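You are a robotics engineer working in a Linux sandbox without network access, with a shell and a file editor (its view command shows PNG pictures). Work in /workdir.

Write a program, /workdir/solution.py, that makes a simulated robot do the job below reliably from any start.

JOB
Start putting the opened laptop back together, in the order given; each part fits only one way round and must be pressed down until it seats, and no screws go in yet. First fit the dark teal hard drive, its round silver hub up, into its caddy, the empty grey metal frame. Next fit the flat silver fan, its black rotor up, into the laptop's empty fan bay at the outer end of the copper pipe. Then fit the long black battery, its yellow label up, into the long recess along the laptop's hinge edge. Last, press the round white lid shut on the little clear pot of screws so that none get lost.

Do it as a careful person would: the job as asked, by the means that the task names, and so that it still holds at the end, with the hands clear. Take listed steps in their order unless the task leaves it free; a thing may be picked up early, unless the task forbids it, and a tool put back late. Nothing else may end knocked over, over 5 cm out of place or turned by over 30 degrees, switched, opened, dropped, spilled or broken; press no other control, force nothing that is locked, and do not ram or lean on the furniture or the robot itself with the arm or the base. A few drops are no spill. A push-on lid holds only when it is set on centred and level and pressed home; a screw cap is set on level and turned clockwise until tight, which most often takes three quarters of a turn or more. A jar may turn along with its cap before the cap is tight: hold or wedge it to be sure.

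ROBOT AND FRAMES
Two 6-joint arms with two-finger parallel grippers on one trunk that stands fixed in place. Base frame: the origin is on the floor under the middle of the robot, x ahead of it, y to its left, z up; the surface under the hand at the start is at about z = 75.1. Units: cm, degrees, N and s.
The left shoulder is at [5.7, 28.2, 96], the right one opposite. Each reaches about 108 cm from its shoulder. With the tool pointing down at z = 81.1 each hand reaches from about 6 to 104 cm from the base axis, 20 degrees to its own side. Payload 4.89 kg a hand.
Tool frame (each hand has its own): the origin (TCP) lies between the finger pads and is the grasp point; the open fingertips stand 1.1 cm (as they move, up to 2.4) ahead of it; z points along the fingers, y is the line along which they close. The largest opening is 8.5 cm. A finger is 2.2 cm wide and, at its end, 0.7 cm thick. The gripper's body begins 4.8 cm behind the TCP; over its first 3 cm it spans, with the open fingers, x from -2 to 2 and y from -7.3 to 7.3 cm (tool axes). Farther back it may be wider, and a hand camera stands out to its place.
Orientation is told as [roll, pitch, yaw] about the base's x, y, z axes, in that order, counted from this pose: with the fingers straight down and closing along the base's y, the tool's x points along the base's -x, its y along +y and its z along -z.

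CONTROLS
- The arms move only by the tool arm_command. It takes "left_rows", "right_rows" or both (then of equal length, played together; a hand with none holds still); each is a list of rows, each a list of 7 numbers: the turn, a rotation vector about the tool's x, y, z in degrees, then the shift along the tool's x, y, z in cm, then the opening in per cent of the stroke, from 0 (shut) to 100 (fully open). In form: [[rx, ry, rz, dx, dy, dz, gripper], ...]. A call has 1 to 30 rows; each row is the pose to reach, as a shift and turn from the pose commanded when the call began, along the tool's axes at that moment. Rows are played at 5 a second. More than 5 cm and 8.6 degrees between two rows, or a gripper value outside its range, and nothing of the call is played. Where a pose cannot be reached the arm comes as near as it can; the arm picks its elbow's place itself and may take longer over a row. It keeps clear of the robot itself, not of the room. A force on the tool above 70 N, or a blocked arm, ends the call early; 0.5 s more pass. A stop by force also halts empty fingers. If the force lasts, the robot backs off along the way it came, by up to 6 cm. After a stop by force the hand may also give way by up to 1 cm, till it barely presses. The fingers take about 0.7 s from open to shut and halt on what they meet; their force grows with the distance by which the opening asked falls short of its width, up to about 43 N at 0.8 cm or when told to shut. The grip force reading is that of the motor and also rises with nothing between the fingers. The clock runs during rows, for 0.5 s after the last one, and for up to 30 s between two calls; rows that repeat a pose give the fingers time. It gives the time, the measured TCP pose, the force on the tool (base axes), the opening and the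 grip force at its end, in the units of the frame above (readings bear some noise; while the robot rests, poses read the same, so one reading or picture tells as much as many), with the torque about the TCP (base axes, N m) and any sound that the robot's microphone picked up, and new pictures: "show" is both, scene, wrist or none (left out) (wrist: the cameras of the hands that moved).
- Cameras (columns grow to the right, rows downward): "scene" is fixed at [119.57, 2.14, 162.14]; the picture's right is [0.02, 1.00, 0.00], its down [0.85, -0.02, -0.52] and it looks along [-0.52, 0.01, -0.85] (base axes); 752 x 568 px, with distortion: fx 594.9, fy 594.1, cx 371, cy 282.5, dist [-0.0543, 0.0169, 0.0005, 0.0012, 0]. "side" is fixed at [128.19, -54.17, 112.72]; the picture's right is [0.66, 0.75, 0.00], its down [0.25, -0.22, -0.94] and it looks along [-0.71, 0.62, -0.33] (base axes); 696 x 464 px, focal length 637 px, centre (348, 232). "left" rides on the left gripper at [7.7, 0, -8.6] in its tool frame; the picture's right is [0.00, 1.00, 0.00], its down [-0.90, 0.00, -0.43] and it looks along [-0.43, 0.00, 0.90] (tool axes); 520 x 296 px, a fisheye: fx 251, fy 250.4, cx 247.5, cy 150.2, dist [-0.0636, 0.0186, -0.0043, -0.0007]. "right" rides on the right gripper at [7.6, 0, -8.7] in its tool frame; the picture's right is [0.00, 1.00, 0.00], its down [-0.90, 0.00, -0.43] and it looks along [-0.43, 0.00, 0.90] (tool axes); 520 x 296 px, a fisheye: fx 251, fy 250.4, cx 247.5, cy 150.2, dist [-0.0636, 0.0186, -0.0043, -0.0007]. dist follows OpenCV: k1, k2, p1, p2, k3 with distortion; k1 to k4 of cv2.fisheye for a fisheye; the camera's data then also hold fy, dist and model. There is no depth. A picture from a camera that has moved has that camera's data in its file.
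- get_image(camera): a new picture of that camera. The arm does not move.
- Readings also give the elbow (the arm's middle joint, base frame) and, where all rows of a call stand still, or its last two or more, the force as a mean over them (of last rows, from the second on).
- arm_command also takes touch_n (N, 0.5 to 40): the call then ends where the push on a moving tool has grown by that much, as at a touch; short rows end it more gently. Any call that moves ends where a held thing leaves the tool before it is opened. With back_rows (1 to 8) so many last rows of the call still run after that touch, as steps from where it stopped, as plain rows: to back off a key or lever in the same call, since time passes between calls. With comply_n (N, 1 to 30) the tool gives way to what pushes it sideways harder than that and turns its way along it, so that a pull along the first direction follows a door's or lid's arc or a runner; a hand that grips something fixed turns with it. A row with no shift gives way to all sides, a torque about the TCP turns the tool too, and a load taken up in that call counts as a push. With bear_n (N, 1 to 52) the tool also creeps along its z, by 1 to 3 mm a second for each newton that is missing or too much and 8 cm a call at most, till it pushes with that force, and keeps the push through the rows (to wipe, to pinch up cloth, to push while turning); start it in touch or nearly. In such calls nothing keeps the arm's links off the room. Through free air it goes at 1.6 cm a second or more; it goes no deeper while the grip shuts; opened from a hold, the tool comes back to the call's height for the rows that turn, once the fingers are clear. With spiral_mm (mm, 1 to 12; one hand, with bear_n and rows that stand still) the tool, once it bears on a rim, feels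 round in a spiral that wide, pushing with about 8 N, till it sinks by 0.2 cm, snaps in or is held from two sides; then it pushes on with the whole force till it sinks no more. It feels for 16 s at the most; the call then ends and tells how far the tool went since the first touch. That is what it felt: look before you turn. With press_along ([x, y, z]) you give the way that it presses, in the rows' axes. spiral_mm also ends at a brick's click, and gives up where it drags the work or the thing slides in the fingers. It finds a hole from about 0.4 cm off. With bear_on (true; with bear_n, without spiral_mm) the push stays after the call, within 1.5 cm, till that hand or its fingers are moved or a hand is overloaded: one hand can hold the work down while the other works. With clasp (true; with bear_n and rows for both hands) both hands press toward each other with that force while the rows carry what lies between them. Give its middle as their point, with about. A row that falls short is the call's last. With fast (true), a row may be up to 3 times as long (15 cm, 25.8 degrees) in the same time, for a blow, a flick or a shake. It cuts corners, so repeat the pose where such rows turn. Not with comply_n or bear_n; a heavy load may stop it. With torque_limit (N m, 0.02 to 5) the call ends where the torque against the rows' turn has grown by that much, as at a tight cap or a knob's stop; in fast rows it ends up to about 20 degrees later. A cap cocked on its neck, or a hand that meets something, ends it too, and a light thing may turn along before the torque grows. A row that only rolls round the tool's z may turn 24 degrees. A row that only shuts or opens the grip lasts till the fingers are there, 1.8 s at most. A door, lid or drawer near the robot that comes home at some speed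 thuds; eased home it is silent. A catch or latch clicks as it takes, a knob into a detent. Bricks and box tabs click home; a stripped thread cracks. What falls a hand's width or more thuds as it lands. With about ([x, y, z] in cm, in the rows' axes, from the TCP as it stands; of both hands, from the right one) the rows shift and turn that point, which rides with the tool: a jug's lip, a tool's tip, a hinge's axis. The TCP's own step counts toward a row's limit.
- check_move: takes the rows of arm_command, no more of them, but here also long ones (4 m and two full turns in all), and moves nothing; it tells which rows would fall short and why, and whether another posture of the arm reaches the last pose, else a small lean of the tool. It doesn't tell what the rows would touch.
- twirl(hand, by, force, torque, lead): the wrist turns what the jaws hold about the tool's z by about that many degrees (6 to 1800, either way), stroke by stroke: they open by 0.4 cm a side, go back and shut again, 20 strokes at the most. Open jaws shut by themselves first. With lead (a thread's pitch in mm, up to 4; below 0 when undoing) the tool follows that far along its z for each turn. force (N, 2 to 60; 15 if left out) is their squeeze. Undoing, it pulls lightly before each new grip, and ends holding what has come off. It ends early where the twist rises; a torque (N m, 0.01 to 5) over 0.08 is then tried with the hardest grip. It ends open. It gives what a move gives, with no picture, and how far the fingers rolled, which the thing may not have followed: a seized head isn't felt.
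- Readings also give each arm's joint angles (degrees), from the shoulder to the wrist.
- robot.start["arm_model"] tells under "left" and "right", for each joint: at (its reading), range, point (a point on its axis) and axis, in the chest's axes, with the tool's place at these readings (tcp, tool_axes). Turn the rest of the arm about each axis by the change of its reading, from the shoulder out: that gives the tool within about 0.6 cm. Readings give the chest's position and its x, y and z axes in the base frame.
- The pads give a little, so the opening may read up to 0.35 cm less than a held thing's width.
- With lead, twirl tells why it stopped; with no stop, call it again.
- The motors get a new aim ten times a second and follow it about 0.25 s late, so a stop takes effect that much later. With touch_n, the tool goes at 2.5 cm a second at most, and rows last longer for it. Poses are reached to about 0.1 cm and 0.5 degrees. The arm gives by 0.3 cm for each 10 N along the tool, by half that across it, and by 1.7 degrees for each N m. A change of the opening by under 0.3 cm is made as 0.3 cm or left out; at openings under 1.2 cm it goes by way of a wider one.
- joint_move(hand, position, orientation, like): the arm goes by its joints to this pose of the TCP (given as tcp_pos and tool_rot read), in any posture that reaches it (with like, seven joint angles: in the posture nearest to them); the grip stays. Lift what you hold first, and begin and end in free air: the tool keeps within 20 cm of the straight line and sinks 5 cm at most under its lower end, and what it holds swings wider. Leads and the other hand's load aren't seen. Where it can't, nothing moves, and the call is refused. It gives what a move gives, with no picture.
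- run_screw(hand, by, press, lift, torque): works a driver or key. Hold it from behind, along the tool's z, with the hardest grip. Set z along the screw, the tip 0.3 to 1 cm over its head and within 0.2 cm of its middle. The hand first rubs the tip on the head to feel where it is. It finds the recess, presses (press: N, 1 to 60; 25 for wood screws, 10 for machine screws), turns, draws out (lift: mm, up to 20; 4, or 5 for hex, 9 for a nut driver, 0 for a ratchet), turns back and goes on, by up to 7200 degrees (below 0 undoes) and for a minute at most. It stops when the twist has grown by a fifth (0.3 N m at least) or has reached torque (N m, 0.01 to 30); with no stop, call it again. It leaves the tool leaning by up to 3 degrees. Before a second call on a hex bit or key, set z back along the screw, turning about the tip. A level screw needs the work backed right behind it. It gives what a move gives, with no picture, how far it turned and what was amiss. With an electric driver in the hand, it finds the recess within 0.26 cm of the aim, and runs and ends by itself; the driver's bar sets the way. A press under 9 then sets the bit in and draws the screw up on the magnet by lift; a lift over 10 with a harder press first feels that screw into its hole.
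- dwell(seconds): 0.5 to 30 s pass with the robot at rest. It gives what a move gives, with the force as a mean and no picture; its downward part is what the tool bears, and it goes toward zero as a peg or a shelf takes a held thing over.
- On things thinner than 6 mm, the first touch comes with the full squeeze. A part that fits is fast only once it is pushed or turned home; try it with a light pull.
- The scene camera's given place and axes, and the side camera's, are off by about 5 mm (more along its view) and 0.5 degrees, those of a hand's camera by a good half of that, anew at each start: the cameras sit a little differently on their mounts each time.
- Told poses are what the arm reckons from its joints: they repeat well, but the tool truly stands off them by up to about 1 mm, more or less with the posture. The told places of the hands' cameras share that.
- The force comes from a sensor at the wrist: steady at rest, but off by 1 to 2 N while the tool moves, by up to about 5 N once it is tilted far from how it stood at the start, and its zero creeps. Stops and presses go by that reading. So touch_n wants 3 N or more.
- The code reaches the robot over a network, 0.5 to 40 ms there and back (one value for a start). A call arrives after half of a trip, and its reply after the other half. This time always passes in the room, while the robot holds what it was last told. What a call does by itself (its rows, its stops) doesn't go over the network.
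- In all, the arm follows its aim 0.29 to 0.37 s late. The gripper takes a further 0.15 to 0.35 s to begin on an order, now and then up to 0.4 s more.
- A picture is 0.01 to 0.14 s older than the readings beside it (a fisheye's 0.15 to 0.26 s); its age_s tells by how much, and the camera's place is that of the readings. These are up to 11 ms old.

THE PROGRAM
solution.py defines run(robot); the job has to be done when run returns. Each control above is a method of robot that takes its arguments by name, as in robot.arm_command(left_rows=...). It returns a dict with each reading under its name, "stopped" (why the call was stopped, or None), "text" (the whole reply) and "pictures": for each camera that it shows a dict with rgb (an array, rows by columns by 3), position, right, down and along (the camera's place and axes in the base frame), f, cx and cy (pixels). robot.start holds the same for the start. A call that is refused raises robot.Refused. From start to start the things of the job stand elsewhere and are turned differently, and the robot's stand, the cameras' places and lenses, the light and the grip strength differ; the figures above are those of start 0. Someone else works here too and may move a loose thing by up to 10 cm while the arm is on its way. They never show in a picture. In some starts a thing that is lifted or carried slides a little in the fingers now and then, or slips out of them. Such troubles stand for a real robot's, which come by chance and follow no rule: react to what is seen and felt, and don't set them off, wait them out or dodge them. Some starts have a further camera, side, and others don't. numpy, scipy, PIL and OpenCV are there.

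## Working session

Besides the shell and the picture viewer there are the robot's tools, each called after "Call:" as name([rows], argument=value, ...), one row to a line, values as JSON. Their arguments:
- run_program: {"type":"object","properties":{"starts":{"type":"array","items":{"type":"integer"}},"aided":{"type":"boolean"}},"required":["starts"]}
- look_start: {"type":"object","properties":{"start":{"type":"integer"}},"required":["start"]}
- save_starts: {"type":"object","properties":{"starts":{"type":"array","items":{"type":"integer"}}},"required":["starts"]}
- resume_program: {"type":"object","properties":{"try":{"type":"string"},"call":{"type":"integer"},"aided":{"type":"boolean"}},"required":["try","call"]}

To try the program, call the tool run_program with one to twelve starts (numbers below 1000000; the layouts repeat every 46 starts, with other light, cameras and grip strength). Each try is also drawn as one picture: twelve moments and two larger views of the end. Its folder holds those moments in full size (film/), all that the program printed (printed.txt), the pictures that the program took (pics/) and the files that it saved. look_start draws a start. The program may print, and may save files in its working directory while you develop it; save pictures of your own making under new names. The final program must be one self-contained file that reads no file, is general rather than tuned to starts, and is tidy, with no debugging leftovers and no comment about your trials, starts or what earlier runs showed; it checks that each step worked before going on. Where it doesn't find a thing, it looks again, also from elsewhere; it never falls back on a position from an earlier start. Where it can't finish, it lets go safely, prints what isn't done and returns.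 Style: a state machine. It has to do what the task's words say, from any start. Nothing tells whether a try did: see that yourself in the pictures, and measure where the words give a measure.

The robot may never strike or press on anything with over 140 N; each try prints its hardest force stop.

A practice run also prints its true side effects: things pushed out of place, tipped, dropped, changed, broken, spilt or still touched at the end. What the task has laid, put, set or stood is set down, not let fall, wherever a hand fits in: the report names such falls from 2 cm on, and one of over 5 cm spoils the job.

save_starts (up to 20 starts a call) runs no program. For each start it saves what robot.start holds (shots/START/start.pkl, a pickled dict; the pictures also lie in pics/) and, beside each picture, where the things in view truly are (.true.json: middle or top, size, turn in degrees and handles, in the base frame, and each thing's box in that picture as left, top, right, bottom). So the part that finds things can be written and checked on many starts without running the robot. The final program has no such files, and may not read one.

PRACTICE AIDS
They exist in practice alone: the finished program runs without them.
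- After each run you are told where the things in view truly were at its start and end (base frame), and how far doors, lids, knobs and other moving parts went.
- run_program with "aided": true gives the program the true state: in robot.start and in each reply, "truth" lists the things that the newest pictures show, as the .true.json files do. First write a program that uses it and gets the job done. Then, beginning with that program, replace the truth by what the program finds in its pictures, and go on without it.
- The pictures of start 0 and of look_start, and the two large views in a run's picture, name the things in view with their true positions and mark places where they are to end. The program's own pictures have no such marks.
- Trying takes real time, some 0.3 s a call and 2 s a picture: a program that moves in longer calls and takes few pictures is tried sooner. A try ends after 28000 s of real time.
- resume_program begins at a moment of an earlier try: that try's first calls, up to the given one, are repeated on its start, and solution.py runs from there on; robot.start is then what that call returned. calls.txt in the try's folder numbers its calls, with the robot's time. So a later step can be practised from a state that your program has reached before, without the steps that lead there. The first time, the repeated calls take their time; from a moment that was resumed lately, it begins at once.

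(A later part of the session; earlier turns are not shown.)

```bash
cd /workdir && cat mk.sh && wc -l src/*.py && cat src/f_job.py
```

```text
#!/bin/bash
# usage: mk.sh final | mk.sh [extra files]  (debug build)
S="src/a_head.py src/b_draw.py src/c_models.py src/d_see.py src/e_arm.py src/f_job.py"
if [ "$1" = final ]; then cat $S > solution.py; else cat $S dev/dbg2.py "$@" > solution.py; fi; python -m py_compile solution.py
   95 src/a_head.py
   85 src/b_draw.py
   65 src/c_models.py
  286 src/d_see.py
  193 src/e_arm.py
  632 src/f_job.py
 1356 total


# ------------------------------------------------------------------ the steps

@dataclass(frozen=True)
class Hold:
    """Where the fingertips take a part, in its frame."""
    spot: tuple
    width: float
    yaw: float = 0.0        # a hold that is turned does not fit into the holder
    offset: float = 0.0     # the open fingers come down so far off centre, and rake the part over as they shut


@dataclass(eq=False)
class Step:
    words: str
    part: Drawing
    holder: Drawing
    seat: Pose              # the seated part, in the holder's frame
    entry: tuple            # the shift from the seat at which the part goes in most freely
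    nudge: tuple            # the size of a correction along and across the fingers
    landing: float          # the height over the table that the fingertips pass when the part has entered
    carry: float            # the height of its underside over the table on the way
    holds: tuple            # the first is the best; the others serve where a finger finds no room
    squeeze: float          # how far under its width the fingers are told to shut
    release: float          # the opening that lets it go inside the holder
    span: float             # the opening at which both fingertips stand on its top
    slack: tuple            # how far off its seat (along, across, up) it can still be rubbed and pressed home
    rub: float              # the fingertips slip on it, so they go so many times as far as it has to
    force: float            # the hardest push that it gets


STEPS = (
    Step("fit the hard drive into its caddy", DRIVE, CADDY, Pose.flat(-0.55, 0.01, 0.06),
         entry=(0.13, 0.0), nudge=(0.12, 0.07), landing=0.9, carry=2.2,
         holds=tuple(Hold((x, 0.0, 0.3), 7.0) for x in (0.0, -2.0, 2.0)),
         squeeze=1.0, release=7.7, span=3.5, slack=(3.0, 0.4, 1.0), rub=1.9, force=14.0),
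    Step("fit the fan into its bay", FAN, LAPTOP, Pose.flat(11.24, 5.78, 1.05, 180.0),
         entry=(0.05, 0.07), nudge=(0.1, 0.1), landing=1.5, carry=2.9,
         holds=(Hold((-0.8, 0.55, 0.12), 7.24), Hold((-2.2, 0.55, 0.12), 7.24, offset=-0.35),
                Hold((-0.07, 0.25, 0.12), 6.85, yaw=90.0), Hold((-0.8, 0.55, 0.12), 7.24, offset=0.35)),
         squeeze=0.7, release=7.8, span=4.4, slack=(0.5, 0.5, 1.0), rub=1.3, force=16.0),
    Step("fit the battery into its recess", BATTERY, LAPTOP, Pose.flat(-0.63, 10.65, 1.12),
         entry=(0.05, 0.03), nudge=(0.15, 0.1), landing=2.3, carry=2.9,
         holds=tuple(Hold((x, 0.0, 0.08), 3.28) for x in (0.0, -3.2, 3.0, 6.0)),
         squeeze=0.55, release=3.75, span=0.5, slack=(1.5, 0.6, 1.0), rub=1.3, force=33.0),
    Step("press the lid shut on the pot of screws", LID, POT, Pose.flat(0.0, 0.0, 1.5),
         entry=(0.0, 0.0), nudge=(0.13, 0.1), landing=1.98, carry=2.8,
         holds=(Hold((0.0, 0.0, 0.1), 3.7),),
         squeeze=1.0, release=5.0, span=1.2, slack=(0.3, 0.3, 0.35), rub=0.0, force=48.0))

# How the lid leans on the pot when it has slid off the rim.
LEANING = Pose([1.7, 0.0, 1.24], turn([0.0, 43.0, 0.0]))

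# Where a part that has met an edge is lowered next: nudges along and across the fingers, and a turn.
NUDGES = ((0, 0, 0), (1, 0, 0), (-1, 0, 0), (0, 1, 0), (0, -1, 0), (1, 1, 0.5), (1, -1, -0.5),
          (-1, 1, -0.5), (-1, -1, 0.5), (2, 0, 0), (-2, 0, 0), (0, 2, 0), (0, -2, 0))


@dataclass
class Grip:
    """A way to take a part: a hand, a hold, the hand's yaw on that hold and its lean."""
    hand: Hand
    hold: Hold
    yaw: float
    lean: float

    @cached_property
    def grasp(self):
        """The hand's pose in the part's frame."""
        hold = self.hold
        return tips_at(hold.spot, hold.yaw + self.yaw, self.lean, hold.width).moved([0.0, hold.offset, 0.0])

    @property
    def footing(self):
        """What tells where the fingers come down."""
        return self.hold, self.yaw % 180

    def spare(self, part):
        return self.hand.spare((part @ self.grasp).raised(2.0))

    def room(self, part, floorplan):
        """How much bare table there is round the open fingers."""
        hold = self.hold
        fingers = [(x, side * (hold.width / 2 + y), 0) for x, y, side in product((-1.1, 0, 1.1), (0.8, 1.4), (-1, 1))]
        return floorplan.clearance((part @ Pose.flat(*hold.spot, hold.yaw + self.yaw))(fingers))


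class Slipped(Exception):
    """The part has left the fingers."""


# ------------------------------------------------------------------ the state machine

class Job:
    """Each state is a method that gives the next state."""
    LIMITS = {"find": 40, "slide": 10, "pick": 25, "carry": 25, "lower": 40}        # visits within one step

    def __init__(self, robot):
        self.robot, self.ear = robot, Ear()
        self.hands = [Hand(robot, side, self.ear) for side in ("left", "right")]
        self.hand = self.hands[0]
        self.todo, self.finished = list(STEPS), []
        self.reviews = self.setbacks = 0
        self.poses, self.views = {}, {}
        self.tries, self.failures = Counter(), Counter()
        self.grip = self.held = self.home = self.aside = self.sliding = None

    @property
    def step(self):
        return self.todo[0]

    def run(self):
        state = self.survey
        while state is not None:
            name = state.__name__
            self.tries[name] += 1
            try:
                if self.tries[name] > self.LIMITS.get(name, np.inf):
                    raise Stuck(f"too many tries to {name} the {self.step.part.name}")
                state = state()
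            except Slipped:
                state = self.let_go
            except (Stuck, self.robot.Refused) as trouble:
                print("Setback:", trouble)
                state = self.recover

    # -------------------------------------------------------------- states

    def survey(self):
        """Get a rough place for each thing, and a close one for the laptop."""
        view = next(self.overviews())
        for drawing in (LAPTOP, DRIVE, CADDY, FAN, BATTERY, LID, POT):
            for _, pose in search(drawing, view, TABLE_AREA, TABLE_Z, 1):
                self.poses[drawing] = pose
        self.locate(LAPTOP)
        return self.find

    def find(self):
        """Look closely at the part and at its holder."""
        step = self.step
        self.views = {}
        self.locate(step.part)
        part, view = self.poses[step.part], self.views[step.part]
        view.screens = [(step.part, part)]
        if self.ear.snapped and abs(part.p[2] - TABLE_Z - step.seat.p[2]) < 0.5 and (
                step.holder is POT or apart(self.under(), self.poses[step.holder]) > 1.0):
            self.poses[step.holder] = self.under()
        covered = step.holder is not CADDY and step.holder in self.poses and apart(part, self.seated()) < 2.0
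        if not (covered and (step.holder is POT or self.confirm(step.holder, view))):
            self.locate(step.holder)
        return self.judge

    def judge(self):
        """Tell from where the part lies whether it is seated, wants pressing or has to be picked up."""
        step = self.step
        miss = self.seated().inverse() @ self.poses[step.part]
        in_place = all(np.abs(miss.p) < 0.45) and abs(miss.yaw) < 6.0
        if self.ear.loosened:
            return self.review
        if in_place and self.ear.snapped and step.part is FAN and not self.tries["press"]:
            return self.press       # its catch is weak, so it gets a last light press
        if in_place and (self.ear.snapped or (step in self.finished and self.tries["press"])):
            self.finished.append(self.todo.pop(0))
            return self.next_step
        self.ear.snapped = False
        astride = abs(miss.p[0]) < 3.0 and 0.12 < abs(miss.p[1]) < 1.2 and 0.15 < miss.p[2] < 0.6
        if step.part is DRIVE and astride and abs(miss.yaw) < 9.0:
            if miss.p[0] < -0.1 and self.tries["slide"] < 7:        # a tab at the caddy's open end is in its way
                self.sliding = DRIVE, 2.0 * along(self.seated().yaw)
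                return self.slide
            if self.tries["pinch"] < 3:
                return self.pinch
        off = np.abs(miss.p) + [0, slant(miss.yaw / 2) * 2 * step.part.high[0], 0]
        if all(off < step.slack) and self.tries["press"] < (6 if step.part is DRIVE else 2):
            return self.press
        return self.plan

    def plan(self):
        """Choose a grip that serves from the table to the seat, or the move that leads to one."""
        step, part, seated = self.step, self.poses[self.step.part], self.seated()
        floorplan = Floorplan(self.views.values(), self.poses, step.part)
        least = -0.5 if part.p[2] > TABLE_Z else 0.0        # a holder is not slid from under its part for a trifle
        fitting = [grip for grip in self.grips() if grip.spare(seated) > least]
        taking = [grip for grip in self.grips(self.failures["pick"] > 0) if grip.spare(part) > 0]
        roomy = [grip for grip in taking if part.p[2] > TABLE_Z or grip.room(part, floorplan) > 0]
        if not fitting or not taking or (not roomy and self.tries["slide"] < 2):
            drawing = step.part if fitting else step.holder
            shift = self.shortest_slide(drawing)
            if shift is not None:
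                self.sliding = drawing, shift
                return self.slide
            if not fitting or not taking:
                raise Stuck(f"the {drawing.name} cannot be brought into reach")
        if self.failures["pick"] >= max(2, len(step.holds)):
            # It is hemmed in: on the holder it goes toward its seat, beside the holder away from it.
            way = np.degrees(np.arctan2(*(seated.p - part.p)[1::-1])) + 180 * (part.p[2] <= TABLE_Z)
            self.sliding = step.part, 1.5 * along(way + (0, 70, -70, 140, -140)[self.tries["slide"] % 5])
            return self.slide

        def cost(grip):
            grasp = part @ grip.grasp
            crowding = sum(max(0.0, 1.0 - grip.room(pose, floorplan)) for pose in (part, seated))
            strain = sum(max(0.0, 2.0 - grip.spare(pose)) for pose in (part, seated) if grip.spare(pose) > 0)
            return (abs(grip.lean) / 5 + strain + (grip.hand is not self.hand) + abs(grip.hand.posture(grasp)[2]) / 200
                    + (3 * crowding + 30 * grasp.R[2, 0]) * step.part.round     # the camera stays on the high side
                    + 5 * step.holds.index(grip.hold) + 30 * self.failures[grip.footing])

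        taking = sorted(roomy or taking, key=cost)
        taking = [grip for grip in taking if grip.hold is taking[0].hold]
        direct = [grip for grip in taking if grip.spare(seated) > least and not grip.hold.yaw]
        self.grip, self.aside = (direct[0], None) if direct else self.relay(taking, fitting)
        return self.pick

    def slide(self):
        """Draw a thing over the cloth with the fingertips, into reach or clear of its neighbours."""
        drawing, shift = self.sliding
        pose = self.poses[drawing]
        self.failures.clear()
        if drawing is CADDY:        # the fingers stand inside the frame and push on a rail
            spot, opening, yaws, travel = pose.p, 4.0, (90, -90), shift * (1 + 2.4 / np.linalg.norm(shift))
        else:
            spot, opening, yaws, travel = pose([0, 0, drawing.top]), self.step.span, (0, 90, 180, -90), shift
            if drawing is BATTERY:
                opening, yaws = 8.0, (90, -90)
        hand, start = self.fingertip_pose(spot, opening, [pose.yaw + yaw for yaw in yaws], travel)
        self.use(hand)
        hand.order = opening
        hand.fly(start.raised(1.5))
        view = hand.look()
        if drawing is CADDY:
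            view.screens = [(DRIVE, self.poses[DRIVE])]
        if self.confirm(drawing, view, may_hide=True) and hand.feel_down(start.raised(-0.5)):
            on_cloth = drawing is CADDY and hand.tips_over(pose) < 0.35
            hand.move(hand.aim.raised(0.25 if on_cloth else -0.25), step=0.1)
            hand.move(hand.aim.moved(travel), step=0.3, rest=1, touch_n=15)
            self.poses[drawing] = pose.moved(shift)
        hand.rise(2.5)
        return self.find

    def pick(self):
        """Take the part with the chosen grip and lift it a little."""
        step, grip, hold, hand = self.step, self.grip, self.grip.hold, self.grip.hand
        self.use(hand)
        hand.order = min(hold.width + 1.1, STROKE - 0.35)
        hand.fly(self.poses[step.part] @ grip.grasp.raised(2.0))
        if not self.confirm(step.part, hand.look()):
            return self.find

        # The open fingers feel for the ground beside the part; they reach lower as they shut.
        part = self.poses[step.part]
        hand.steer(part @ grip.grasp.raised(0.8))
        touched = hand.feel_down(part @ grip.grasp.raised(tip_reach(hand.opening) - tip_reach(hold.width) - 0.5))
        ground = hand.tips_over(part) if touched else 0.0
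        if ground < (0.55 if hold.offset else 0.4):
            hand.settle(part @ grip.grasp.raised(min(ground, max(0.15, ground - hold.spot[2]))))
            if not (self.confirm(step.part, hand.look())
                    and apart(self.poses[step.part] @ grip.grasp, part @ grip.grasp) < 0.4):
                hand.rise(2.0)
                return self.find
            hand.open_to(hold.width - step.squeeze)
        if abs(hand.opening - hold.width) > 0.3:
            self.failures.update(("pick", grip.footing))
            return self.let_go

        self.failures = Counter(lower=self.failures["lower"])
        self.home = self.home or part.levelled().at_height(TABLE_Z)
        raked = Pose.flat(0.0, hold.offset, np.clip(ground, -0.15, 0.15))
        self.held = hand.pose.inverse() @ self.poses[step.part] @ raked
        self.look_at_held()
        if apart(self.poses[step.part], self.seated()) < 0.4 and hand.tug() > 5.5:
            self.ear.snapped = self.ear.loosened = True     # it is fast, so the last pop was another part's
            return self.let_go
        self.haul(self.poses[step.part].levelled().at_height(max(TABLE_Z + step.carry, part.p[2] + 1.0)), step=1.0)
        self.tries["press"] = self.tries["pinch"] = 0
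        return self.carry if self.aside is None else self.put_aside

    def carry(self):
        """Bring the part near its seat and measure both.

        A small holder shows behind the part when that is held a little past it. The laptop's
        seats are come to from its middle, away from the table's edge.
        """
        self.look_at_held()
        hover = self.entry().at_height(TABLE_Z + self.step.carry)
< truncated lines 298-342 >
... clear."""
        if self.held is not None:
            self.poses[self.step.part] = self.hand.pose @ self.held
        self.held = None
        self.hand.open_to(self.step.release)
        self.hand.rise(2.5)
        return self.find

    def press(self):
        """Set the fingertips on the part, rub it toward its seat and press it home."""
        step, part, seated = self.step, self.poses[self.step.part], self.seated()
        travel = step.rub * (seated.p - part.p) * [1, 1, 0] * (apart(part, seated) > 0.12)
        hand, start = self.fingertip_pose(part([0, 0, step.part.top]) - travel / 3, step.span,
                                          [part.yaw + yaw for yaw in (0, 90, 180, -90)], travel)
        self.use(hand)
        hand.order = step.span
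        hand.fly(start.raised(1.5))
        if self.confirm(step.part, hand.look(), may_hide=True) and hand.feel_down(start.raised(-0.6)):
            if travel.any() and not self.ear.snapped:
                hand.move(hand.aim.raised(-0.2), step=0.1)
                hand.move(hand.aim.moved(travel), step=0.1, rest=1)
            hand.push(step.force)
        hand.rise(2.5)
        return self.find

    def pinch(self):
        """The drive lies across a rail: one finger holds the other rail, and one pushes the drive's edge in."""
        part, seated = self.poses[DRIVE], self.seated()
        middle = Pose((part.p + seated.p) / 2, seated.R).at_height(TABLE_Z)
        roll = Pose([0, 0, 0], turn([np.copysign(7.0, seated.inverse()(part.p)[1]), 0.0, 0.0]))
        hand, level = self.fingertip_pose(middle.p, STROKE, (seated.yaw, seated.yaw + 180), np.zeros(3))
        start = middle @ roll @ middle.inverse() @ level
        self.use(hand)
        hand.order = STROKE
        hand.fly(start.raised(2.7))
        if self.confirm(DRIVE, hand.look()) and apart(self.poses[DRIVE], part) < 0.4 and hand.feel_down(start):
            hand.move(hand.aim.raised(0.2), step=0.1)
            for opening in (8.0, 7.5, 7.05):
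                swing, hand.order = tip_reach(opening) - tip_reach(hand.order), opening
                hand.move(hand.aim.raised(swing), rest=4)
        return self.let_go

    def review(self):
        """A part of a finished step was heard to come out: go over those steps again."""
        if self.ear.snapped:
            self.finished.append(self.step)
        self.todo, self.reviews = list(STEPS), self.reviews + 1
        if self.reviews > 5:
            raise Stuck("the parts keep coming out of their seats")
        return self.next_step

    def next_step(self):
        """Begin the first step that is still to do."""
        self.tries.clear()
        self.failures.clear()
        self.home, self.ear.snapped, self.ear.loosened = None, False, False
        return self.find if self.todo else self.finish

    def recover(self):
        """Set down what is held and begin the step afresh; the third setback ends the job."""
        self.setbacks += 1
        if self.held is not None:
            with suppress(Slipped, self.robot.Refused):
                self.put_aside()
            self.let_go()
        self.tries.clear()
        self.failures.clear()
        if self.setbacks >= 3:
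            return self.finish
        return self.survey if self.hand.mount is None else self.find

    def finish(self):
        """Take the hand clear and tell what is left undone."""
        with suppress(Stuck, self.robot.Refused):
            self.hand.park()
        for step in self.todo:
            print("Not done:", step.words)

    # -------------------------------------------------------------- finding things

    def overviews(self):
        """Wide pictures of the table: from the scene camera with the arms out of its way, then from a hand."""
        for hand in self.hands:
            if hand is self.hand or hand.mount is None:
                hand.park()
        reply = self.robot.get_image(camera="scene")
        self.ear.listen(reply)
        yield View(reply["pictures"]["scene"])
        for spot in product((78.0, 54.0), (15.0, -15.0)):
            pose = self.hand.viewpoint(np.r_[spot, TABLE_Z], 30.0)
            if pose is not None:
                yield self.hand.look_from(pose)

    def guesses(self, drawing):
        if drawing in self.poses:
            yield self.poses[drawing]
        for _ in range(2):
            for view in self.overviews():
                found = search(drawing, view, TABLE_AREA, TABLE_Z)
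                yield from (pose for likeness, pose in found if likeness > 0.75 * found[0][0])

    def locate(self, drawing):
        examine = self.examine_laptop if drawing is LAPTOP else self.examine
        if not any(examine(drawing, guess) for guess in self.guesses(drawing)):
            raise Stuck(f"the {drawing.name} is nowhere to be seen")

    def examine(self, drawing, guess):
        """Look at a guessed place from close by; tells whether the thing was found there."""
        step = self.step
        for _ in range(3):
            hands = [hand for hand in (self.hand, *self.hands) if hand.viewpoint(guess.p)]
            if not hands:
                break
            self.use(hands[0])
            view = self.hand.look_from(self.hand.viewpoint(guess.p))
            guesses = [guess]
            if drawing is step.holder:
                view.screens = [(step.part, self.poses[step.part])]
            if drawing is CADDY:        # with the drive lying in it, too little shows for a search
                guesses += [self.under() @ Pose.flat(x, 0.0) for x in (0.0, 1.2, -1.2, 2.4, -2.4)]
            by_pot = drawing is LID and POT in self.poses and apart(guess, self.poses[POT]) < 20.0
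            if by_pot:
                guesses += [self.poses[POT] @ Pose.flat(0.0, 0.0, 0.0, yaw) @ LEANING for yaw in range(0, 360, 20)]
            sighting = recognise(drawing, view, guesses, loose=drawing is step.part)
            if sighting is None or (drawing is LID and not by_pot and sighting.pose.p[2] > TABLE_Z + 0.4):
                break           # a wider disc on the table looks like a lid that lies higher
            if apart(sighting.pose, guess) < 3.0:
                self.poses[drawing], self.views[drawing] = sighting.pose, view
                return True
            guess = sighting.pose
        return False

    def examine_laptop(self, drawing, guess):
        """The same from three sides, which also tells how the hand's camera sits on its mount."""
        spots = (((4, 0, 0), -85), ((8, 2, 0), 0), ((0, 3, 0), 85))
        poses = [self.hand.viewpoint(guess(spot), 17.0, swing) for spot, swing in spots]
        if not all(poses):
            return False
        views = [self.hand.look_from(pose) for pose in poses]
        area = [(centre - 4.0, centre + 4.0) for centre in guess.p[:2]]
        guesses = [guess] + [pose for view in views for _, pose in search(drawing, view, area, TABLE_Z, 1)]
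        mount = np.zeros(6) if self.hand.mount is None else self.hand.mount
        for pose in guesses:
            sighting = fit_drawing(drawing, pose, views, reaches=(20, 14, 8, 5, 3, 2, 2), mount=mount)
            if sighting.fit > 0.6:
                self.poses[drawing], self.hand.mount = sighting.pose, sighting.mount
                return True
        return False

    def confirm(self, drawing, view, play=LYING, may_hide=False):
        """Measure a thing anew near its known pose; tells whether it is still there."""
        sighting = fit_drawing(drawing, self.poses[drawing], [view], play, (8, 4, 2, 2))
        if sighting.fit > GOOD_FIT:
            self.poses[drawing] = sighting.pose
        return sighting.fit > GOOD_FIT or (may_hide and sighting.shown * len(drawing.points) < 20)

    # -------------------------------------------------------------- planning

    def seated(self):
        """Where the part belongs. A round part keeps the yaw that it has."""
        seated = self.poses[self.step.holder] @ self.step.seat
        return Pose.flat(*seated.p, self.poses[self.step.part].yaw) if self.step.part.round else seated

    def under(self):
        """Where the holder would be if the part were seated in it."""
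        return (self.poses[self.step.part] @ self.step.seat.inverse()).levelled().at_height(TABLE_Z)

    def entry(self):
        return self.seated() @ Pose.flat(*self.step.entry)

    def grips(self, any_hold=False):
        yaws, leans = ((range(0, 360, 20), (0,)) if self.step.part.round else
                       ((0, 180), (0, 5, -5, 10, -10, 15, -15) if self.step.part is DRIVE else (0,)))
        holds = self.step.holds if any_hold else self.step.holds[:1]
        return [Grip(*choice) for choice in product(self.hands, holds, yaws, leans)]

    def relay(self, taking, fitting):
        """A grip, and a bare place to which it brings the part, from where another grip can go on."""
        drawing, part = self.step.part, self.poses[self.step.part]
        middle = self.hand.viewpoint((part.p + self.seated().p) / 2 * [0.9, 1, 1], 32.0)
        views = list(self.views.values()) + ([self.hand.look_from(middle)] if middle else [])
        floorplan = Floorplan(views, self.poses, drawing)
        places = [Pose.flat(*part.p[:2] + (x, y), TABLE_Z, part.yaw + yaw)
                  for x, y, yaw in product(range(-20, 21, 2), range(-34, 35, 2), (0, 25, -25, 50, -50, 90, -90))]

        def cost(place):
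            return (apart(place, part) / 15 + abs(wrap(place.yaw - part.yaw)) / 100
                    - min(3.5, floorplan.clearance(place(np.r_[drawing.rim, drawing.rim / 2]))))

        for place in sorted(places, key=cost):
            for grip in taking:
                if grip.spare(place) > 1.0:
                    if any(other.spare(place) > 1.5 and other.room(place, floorplan) > 0.5 for other in fitting):
                        return grip, place
                    break
        raise Stuck(f"there is no place to hand the {drawing.name} on")

    def shortest_slide(self, drawing):
        """The least shift of the part or its holder after which a grip has reach and room, or None."""
        step, pose, grips = self.step, self.poses[drawing], self.grips()
        floorplan = Floorplan(self.views.values(), self.poses, drawing)
        wanted = min(0.5, floorplan.clearance(pose(drawing.rim)) - 0.1)
        angles = (90, -90) if drawing is CADDY else range(0, 360, 20)

        def merit(shift):
            moved = pose.moved(shift)
            if floorplan.clearance(moved(drawing.rim)) < wanted:
                return -np.inf
            if drawing is step.holder:
                return max(grip.spare(moved @ step.seat) - 0.5 for grip in grips)
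            return max(min(grip.spare(moved) - 1.0, grip.room(moved, floorplan) - 0.3) for grip in grips)

        for distance in np.arange(1.5, 12.1, 0.5) if drawing is not LAPTOP else ():
            shift = max((along(pose.yaw + angle) * distance for angle in angles), key=merit)
            if merit(shift) > 0.4:
                return shift
        return None

    def fingertip_pose(self, spot, opening, yaws, travel):
        """The most upright way for a hand to set its fingertips on a spot and move them by travel."""
        for lean in (0, 8, 15, 22, 30):
            poses = [tips_at(spot, yaw, lean, opening) for yaw in yaws]
            for hand in (self.hand, *self.hands):
                usable = [pose for pose in poses
                          if min(hand.spare(pose.raised(2.0)), hand.spare(pose.moved(travel))) > 1.0]
                if usable:
                    return hand, min(usable, key=lambda pose: abs(hand.posture(pose)[2]))
        raise Stuck(f"the {self.step.part.name} or its place is out of reach")

    # -------------------------------------------------------------- handling

    def use(self, hand):
        """Change hands; a camera that is used for the first time is checked against the laptop."""
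        if hand is not self.hand:
            self.hand.park()
            self.hand = hand
            if hand.mount is None:
                self.locate(LAPTOP)

    def check_hold(self):
        self.poses[self.step.part] = self.hand.pose @ self.held
        if self.hand.opening < self.grip.hold.width - 0.35:
            raise Slipped

    def haul(self, place, step=2.5):
        """Carry the held part to a pose, a short stretch at a time."""
        goal = place @ self.held.inverse()
        for _ in range(3):
            poses = self.hand.path(goal, step)
            poses += poses[-1:] * 3
            for first in range(0, len(poses), 8):
                stopped = self.hand.play(poses[first:first + 8])
                if stopped:
                    self.hand.play([self.hand.aim] * 3)
                self.check_hold()
                if stopped:
                    break
            else:
                return

    def square_caddy(self, goal):
        """Dip one edge of the drive between the rails and push the light caddy square with it.

        Gives the hand's goal for the caddy's new place.
        """
        hand, entry = self.hand, goal @ self.held

        def dipped(side, angle, shift):
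            edge = Pose.flat(0.0, side * self.grip.hold.width / 2)
            dip = Pose([0.0, side * shift, 0.0], turn([-side * angle, 0.0, 0.0]))
            return entry @ edge @ dip @ (self.held @ edge).inverse()

        side = max((1, -1), key=lambda side: hand.spare(dipped(side, 4.0, 0.0)))
        start = dipped(side, 4.0, -0.25)
        hand.settle(start.raised(1.5))
        unloaded = hand.force[2]
        hand.feel_down(start.raised(-0.35), stage=0.35)
        height = hand.pose.p[2] - start.p[2] + 0.1 + 0.04 * np.clip(hand.force[2] - unloaded, 0.0, 3.0)
        hand.settle(start.raised(height))       # a fingertip that still touched a rail would drag the caddy
        hand.steer(dipped(side, 4.0, 0.3).raised(height), 0.1, rest=1)
        hand.steer(dipped(side, 0.0, 0.45).raised(height), 0.15, rest=1)
        self.poses[CADDY] = self.poses[CADDY] @ Pose.flat(0.0, side * 0.4)
        return dipped(side, 0.0, 0.42)

    def look_at_held(self):
        """Measure how the part sits in the fingers; gives the view, in which it hides what lies under it."""
        part, view = self.step.part, self.hand.look()
        self.check_hold()
        sighting = fit_drawing(part, self.poses[part], [view], HELD)
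        play = HELD if part.round else SLID         # an arc alone does not tell how far away it is
        slid = max((fit_drawing(part, self.hand.pose @ Pose.flat(x, 0) @ self.held, [view], play, (16, 10, 6, 3, 2))
                    for x in (0.0, -1.0, 1.0)), key=lambda other: other.fit)
        if slid.fit > sighting.fit + 0.08:
            sighting = slid
        if sighting.fit > GOOD_FIT:
            self.poses[part] = sighting.pose
        self.held = self.hand.pose.inverse() @ self.poses[part]
        view.screens = [(part, self.poses[part])]
        return view


def run(robot):
    Job(robot).run()
```

```bash
cd /workdir && cat dev/x13.py; ls runs | tail -30; head -c 9000 runs/051_start139/trace.txt
```

```text
# experiment: let the drive go near its seat at random offsets, then see how the program recovers
def run(robot):
    import builtins
    R=Spy(robot); J=Job(R); rng=np.random.default_rng(int(abs(robot.start['left_tcp_pos'][0]*100+robot.start['right_tcp_pos'][1]*37)))
    J.todo=[STEPS[0]]; J.next_step_=J.next_step
    carry=Job.carry; n=[0]
    def c(self):
        if n[0]>=N: return carry(self)
        n[0]+=1
        seat=self.seated()
        p=seat@Pose.flat(rng.uniform(-1.8,1.0),rng.choice([-1,1])*rng.uniform(.2,1.3),0,rng.normal(0,4))
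        p=p.at_height(TABLE_Z+2.2)
        self.haul(p); builtins.print('drop',P(seat.inverse()@p)); SUM.append('DROP')
        return self.let_go
    c.__name__='carry'; Job.carry=c
    try: J.run()
    except Exception: traceback.print_exc()
    builtins.print(' '.join(SUM)); dump()
N=2
048_start139
048_start140
048_start141
048_start142
048_start143
048_start144
048_start147
048_start148
048_start149
049_start149
050_start138
050_start139
050_start140
050_start141
050_start142
050_start143
050_start144
050_start147
050_start148
050_start149
051_start138
051_start139
051_start140
051_start141
051_start142
051_start143
051_start144
051_start147
051_start148
051_start149
t0 c0 SURVEY hard drive [left] 
     v1 laptop (54.63 8.36 75.10 | 91.20 t0.0) fit 0.93 shown 1.57 moved 0.46 [-0.02 -0.46 -0.73  0.09  0.23 -0.2 ]
t30 c14 FIND hard drive [left] 
     v4 REC hard drive (84.02 12.98 75.10 | 0.02 t0.0) fit 1.00 shown 1.00 [0.98, 1.0, 0.98, 1.0, 0.18, 0.98, 1.0, 0.13]
     v5 REC caddy (87.84 -0.75 75.10 | 86.75 t0.0) fit 0.79 shown 1.00 [0.79, 0.18, 0.18, 0.18, 0.16, 0.19, 0.79, 0.14]
t39 c20 JUDGE hard drive [left] miss (14.04 4.58 -0.06 | -86.74 t0.0) snapped False
t39 c20 PLAN hard drive [left] 
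t39 c20 PICK hard drive [left] left hold 0 0 -10 spare 3.5 0.5 aside None
     v6 hard drive (84.04 13.00 75.10 | -0.01 t0.0) fit 1.00 shown 1.00 moved 0.02 
     feel True off goal (-0.02 0.00 0.20 | 0.01 t0.0) tip -0.00 F [-0.2 -0.1  1.6] w 8.12
     v7 hard drive (84.01 12.99 75.10 | 0.02 t0.0) fit 0.98 shown 1.00 moved 0.03 
     v8 HELD (0.04 0.04 -2.12 | 0.10 t9.9) [0.97, 0.97, 0.97, 0.97]
t58 c32 LET_GO hard drive [left] held (0.04 0.04 -2.12 | 0.10 t9.9) w 6.95 miss (-1.69 0.23 2.12 | 6.88 t0.1)
t61 c34 FIND hard drive [left] 
     v9 REC hard drive (87.56 -3.00 75.81 | 93.55 t0.3) fit 1.00 shown 1.00 [0.96, 1.0, 0.07, 0.19, 1.0, 0.06]
     v10 REC caddy (87.82 -0.76 75.10 | 86.69 t0.0) fit 0.70 shown 0.54 [0.7, 0.23, 0.7, 0.26, 0.24, 0.28, 0.7, 0.14]
t69 c40 JUDGE hard drive [left] miss (-1.70 0.12 0.65 | 6.86 t0.3) snapped False
t69 c40 PLAN hard drive [left] 
t69 c40 PICK hard drive [left] right hold 0 0 0 spare 0.8 -0.1 aside None
     v11 laptop (54.65 8.38 75.10 | 91.19 t0.0) fit 0.91 shown 1.47 moved 0.03 [-0.21  0.27 -0.61 -0.1   0.31  0.06]
     v14 hard drive (87.55 -2.93 75.81 | 93.64 t0.3) fit 0.98 shown 1.00 moved 0.08 
     feel False off goal (-0.03 -0.01 -0.02 | -0.24 t0.2) tip 0.49 F [-0.1  0.1  0.7] w 8.12
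     v15 hard drive (87.52 -2.90 75.81 | 93.68 t0.3) fit 0.96 shown 0.91 moved 0.04 
     v16 HELD (-0.04 -0.00 -1.95 | -0.00 t0.2) [0.95, 0.95, 0.95, 0.95]
t112 c66 LET_GO hard drive [right] held (-0.04 -0.00 -1.95 | -0.00 t0.2) w 6.95 miss (-1.21 -1.02 2.10 | 3.01 t0.2)
t115 c68 FIND hard drive [right] 
     v17 REC hard drive (88.75 -2.61 75.54 | 89.77 t6.9) fit 1.00 shown 1.00 [0.34, 1.0, 0.09, 0.07, 0.99, 0.04]
     v18 REC caddy (87.91 -0.76 75.10 | 86.96 t0.0) fit 0.81 shown 0.60 [0.81, 0.22, 0.81, 0.14, 0.43, 0.09, 0.81, 0.13]
t123 c75 JUDGE hard drive [right] miss (-1.26 -0.95 0.38 | 2.82 t6.9) snapped False
t123 c75 SLIDE hard drive [right] 
     v19 hard drive (88.76 -2.61 75.54 | 89.85 t6.9) fit 1.00 shown 0.67 moved 0.01 
     feel True off goal (0.02 -0.05 0.46 | 0.03 t0.0) tip 1.10 F [-0.6 -0.4  0.7] w 3.52
t135 c82 FIND hard drive [right] 
     v20 REC hard drive (88.96 -1.04 75.55 | 89.19 t7.1) fit 1.00 shown 1.00 [1.0, 1.0, 0.09, 0.06, 0.99, 0.06]
     v21 REC caddy (88.00 0.23 75.10 | 86.95 t0.0) fit 0.84 shown 0.56 [0.72, 0.84, 0.84, 0.14, 0.15, 0.11, 0.84, 0.21]
t142 c89 JUDGE hard drive [right] miss (-0.66 -1.04 0.39 | 2.24 t7.1) snapped False
t142 c89 SLIDE hard drive [right] 
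     v22 hard drive (89.00 -1.02 75.56 | 89.29 t7.1) fit 1.00 shown 0.67 moved 0.05 
     feel True off goal (0.03 0.06 0.44 | -0.29 t0.2) tip 1.09 F [-1.3  0.   1.1] w 3.48
t154 c96 FIND hard drive [right] 
     v23 REC hard drive (89.11 0.81 75.57 | 89.01 t6.8) fit 0.99 shown 1.00 [0.99, 0.98, 0.11, 0.1, 0.97, 0.08]
     v24 REC caddy (88.16 2.07 75.10 | 87.00 t0.0) fit 0.84 shown 0.56 [0.51, 0.24, 0.84, 0.19, 0.14, 0.14, 0.84, 0.15]
t161 c103 JUDGE hard drive [right] miss (-0.66 -1.03 0.41 | 2.02 t6.8) snapped False
t161 c103 SLIDE hard drive [right] 
     v25 hard drive (89.10 0.78 75.57 | 88.93 t6.8) fit 1.00 shown 0.67 moved 0.03 
     feel True off goal (0.09 0.03 0.44 | -0.01 t0.3) tip 1.11 F [ 0.7 -0.3  0.3] w 3.52
t185 c114 FIND hard drive [left] 
     v26 REC hard drive (89.22 2.70 75.57 | 89.09 t7.3) fit 1.00 shown 1.00 [1.0, 1.0, 0.15, 0.11, 1.0, 0.1]
     v27 REC caddy (88.25 4.01 75.10 | 87.05 t0.0) fit 0.91 shown 0.56 [0.63, 0.27, 0.91, 0.13, 0.12, 0.13, 0.91, 0.08]
t191 c121 JUDGE hard drive [left] miss (-0.71 -1.04 0.41 | 2.04 t7.3) snapped False
t191 c121 SLIDE hard drive [left] 
     v28 hard drive (89.24 2.71 75.58 | 89.18 t7.3) fit 1.00 shown 0.67 moved 0.02 
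     feel True off goal (0.07 0.02 0.43 | 0.11 t0.2) tip 1.11 F [0.2 0.1 1. ] w 3.52
t203 c128 FIND hard drive [left] 
     v29 REC hard drive (89.31 4.50 75.59 | 89.05 t7.4) fit 1.00 shown 1.00 [1.0, 1.0, 0.08, 0.1, 1.0, 0.06]
     v30 REC caddy (88.36 5.82 75.10 | 87.02 t0.0) fit 0.90 shown 0.56 [0.64, 0.27, 0.9, 0.09, 0.15, 0.15, 0.9, 0.07]
t210 c135 JUDGE hard drive [left] miss (-0.72 -1.03 0.43 | 2.03 t7.4) snapped False
t210 c135 SLIDE hard drive [left] 
     v31 hard drive (89.33 4.52 75.59 | 89.16 t7.4) fit 0.98 shown 0.68 moved 0.03 
     feel True off goal (0.05 -0.03 0.41 | 0.15 t0.2) tip 1.10 F [ 0.2 -0.2  1.2] w 3.52
t222 c142 FIND hard drive [left] 
     v32 REC hard drive (89.42 6.36 75.58 | 88.97 t7.3) fit 1.00 shown 1.00 [1.0, 1.0, 0.1, 0.08, 0.98, 0.06]
     v33 REC caddy (88.47 7.65 75.10 | 87.11 t0.0) fit 0.92 shown 0.56 [0.65, 0.29, 0.92, 0.1, 0.24, 0.05, 0.92, 0.09]
t228 c149 JUDGE hard drive [left] miss (-0.70 -1.03 0.42 | 1.86 t7.3) snapped False
t228 c149 SLIDE hard drive [left] 
     v34 hard drive (89.42 6.39 75.58 | 89.05 t7.3) fit 0.97 shown 0.69 moved 0.03 
     feel True off goal (0.08 0.00 0.45 | -0.07 t0.3) tip 1.13 F [0.2 0.  0.9] w 3.56
t240 c156 FIND hard drive [left] 
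     v35 REC hard drive (89.53 8.27 75.59 | 89.12 t7.1) fit 1.00 shown 1.00 [1.0, 1.0, 0.06, 0.06, 0.99, 0.07]
     v36 REC caddy (88.57 9.58 75.10 | 87.10 t0.0) fit 0.92 shown 0.56 [0.66, 0.31, 0.92, 0.15, 0.23, 0.13, 0.92, 0.1]
t247 c163 JUDGE hard drive [left] miss (-0.71 -1.03 0.43 | 2.02 t7.1) snapped False
t247 c163 SLIDE hard drive [left] 
     v37 hard drive (89.53 8.26 75.59 | 89.15 t7.1) fit 1.00 shown 0.64 moved 0.02 
     feel True off goal (0.04 0.01 0.71 | 0.08 t0.1) tip 1.39 F [0.4 0.1 0.9] w 3.52
t259 c170 FIND hard drive [left] 
     v38 REC hard drive (89.63 10.17 75.56 | 89.04 t7.1) fit 1.00 shown 1.00 [1.0, 0.99, 0.09, 0.09, 1.0, 0.13]
     v39 REC caddy (88.72 11.49 75.10 | 86.93 t0.0) fit 0.90 shown 0.56 [0.65, 0.9, 0.9, 0.15, 0.13, 0.16, 0.9, 0.25]
t265 c177 JUDGE hard drive [left] miss (-0.71 -0.99 0.40 | 2.10 t7.1) snapped False
t265 c177 PINCH hard drive [left] 
     v40 hard drive (89.64 10.16 75.56 | 89.08 t7.1) fit 0.98 shown 1.00 moved 0.01 
     feel True off goal (0.03 0.02 0.56 | -0.22 t0.3) tip 0.56 F [ 0.3 -0.1  0.8] w 8.51
t281 c185 LET_GO hard drive [left] held None w 7.72
t284 c187 FIND hard drive [left] 
     v41 REC hard drive (89.61 10.23 75.55 | 86.94 t7.0) fit 1.00 shown 1.00 [1.0, 0.98, 0.08, 0.06, 0.98, 0.09]
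     v42 REC caddy (89.00 11.62 75.10 | 86.89 t0.0) fit 0.80 shown 0.56 [0.8, 0.8, 0.8, 0.53, 0.37, 0.46, 0.8, 0.35]
t292 c194 JUDGE hard drive [left] miss (-0.81 -0.69 0.39 | 0.06 t7.0) snapped False
t292 c194 PINCH hard drive [left] 
     v43 hard drive (89.63 10.20 75.55 | 86.96 t7.0) fit 0.98 shown 1.00 moved 0.04 
     feel True off goal (-0.06 0.08 0.56 | -0.09 t0.1) tip 0.57 F [0.2 0.1 1.1] w 8.51
t309 c203 LET_GO hard drive [left] held None w 7.77
t312 c205 FIND hard drive [left] 
     v44 REC hard drive (89.82 10.20 75.56 | 86.77 t6.7) fit 0.99 shown 1.00 [0.99, 0.98, 0.09, 0.09, 0.98, 0.1]
     v45 REC caddy (89.22 11.61 75.10 | 86.90 t0.0) fit 0.82 shown 0.54 [0.82, 0.82, 0.82, 0.57, 0.38, 0.45, 0.82, 0.28]
t320 c212 JUDGE hard drive [left] miss (-0.83 -0.68 0.40 | -0.13 t6.7) snapped False
t320 c212 PINCH hard drive [left] 
     v46 hard drive (89.82 10.24 75.56 | 86.78 t6.7) fit 0.98 shown 1.00 moved 0.04 
     feel True off goal (-0.01 0.12 0.56 | -0.10 t0.0) tip 0.57 F [0.2 0.2 0.4] w 8.51
t336 c220 LET_GO hard drive [left] held None w 7.77
t339 c222 FIND hard drive [left] 
     v47 REC hard drive (90.02 10.20 75.53 | 86.88 t6.6) fit 0.99 shown 1.00 [0.99, 0.98, 0.09, 0.07, 0.96, 0.09]
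     v48 REC caddy (89.44 11.63 75.10 | 87.07 t0.0) fit 0.81 shown 0.56 [0.81, 0.81, 0.81, 0.55, 0.37, 0.49, 0.81, 0.26]
t347 c229 JUDGE hard drive [left] miss (-0.85 -0.66 0.37 | -0.19 t6.6) snapped False
t347 c229 PLAN hard drive [left] 
t347 c229 PICK hard drive [left] left hold 0 180 0 spare 4.4 2.3 aside None
     v49 hard drive (90.04 10.20 75.54 | 86.93 t6.6) fit 0.98 shown 1.00 moved 0.02 
     feel True off goal (0.01 0.02 1.07 | -0.33 t0.3) tip 1.29 F [ 0.5 -0.3  1.4] w 8.12
t355 c234 LET_GO hard drive [left] held None w 8.12
t358 c236 FIND hard drive [left] 
     v50 REC hard drive (90.07 10.20 75.55 | 86.98 t6.7) fit 0.98 shown 1.00 [0.98, 0.98, 0.13, 0.11, 0.96, 0.06]
     v51 REC caddy (89.48 11.62 75.10 | 87.12 t0.0) fit 0.82 shown 0.55 [0.82, 0.82, 0.82, 0.54, 0.36, 0.32, 0.82, 0.26]
t367 c243 JUDGE hard drive [left] miss (-0.84 -0.67 0.39 | -0.14 t6.7) snapped False
t367 c243 PLAN hard drive [left] 
t367 c243 PICK hard drive [left] left hold 1 180 0 spare 3.7 1.7 aside None
     v52 hard drive (90.13 10.20 75.55 | 87.02 t6.7) fit 0.98 shown 
```

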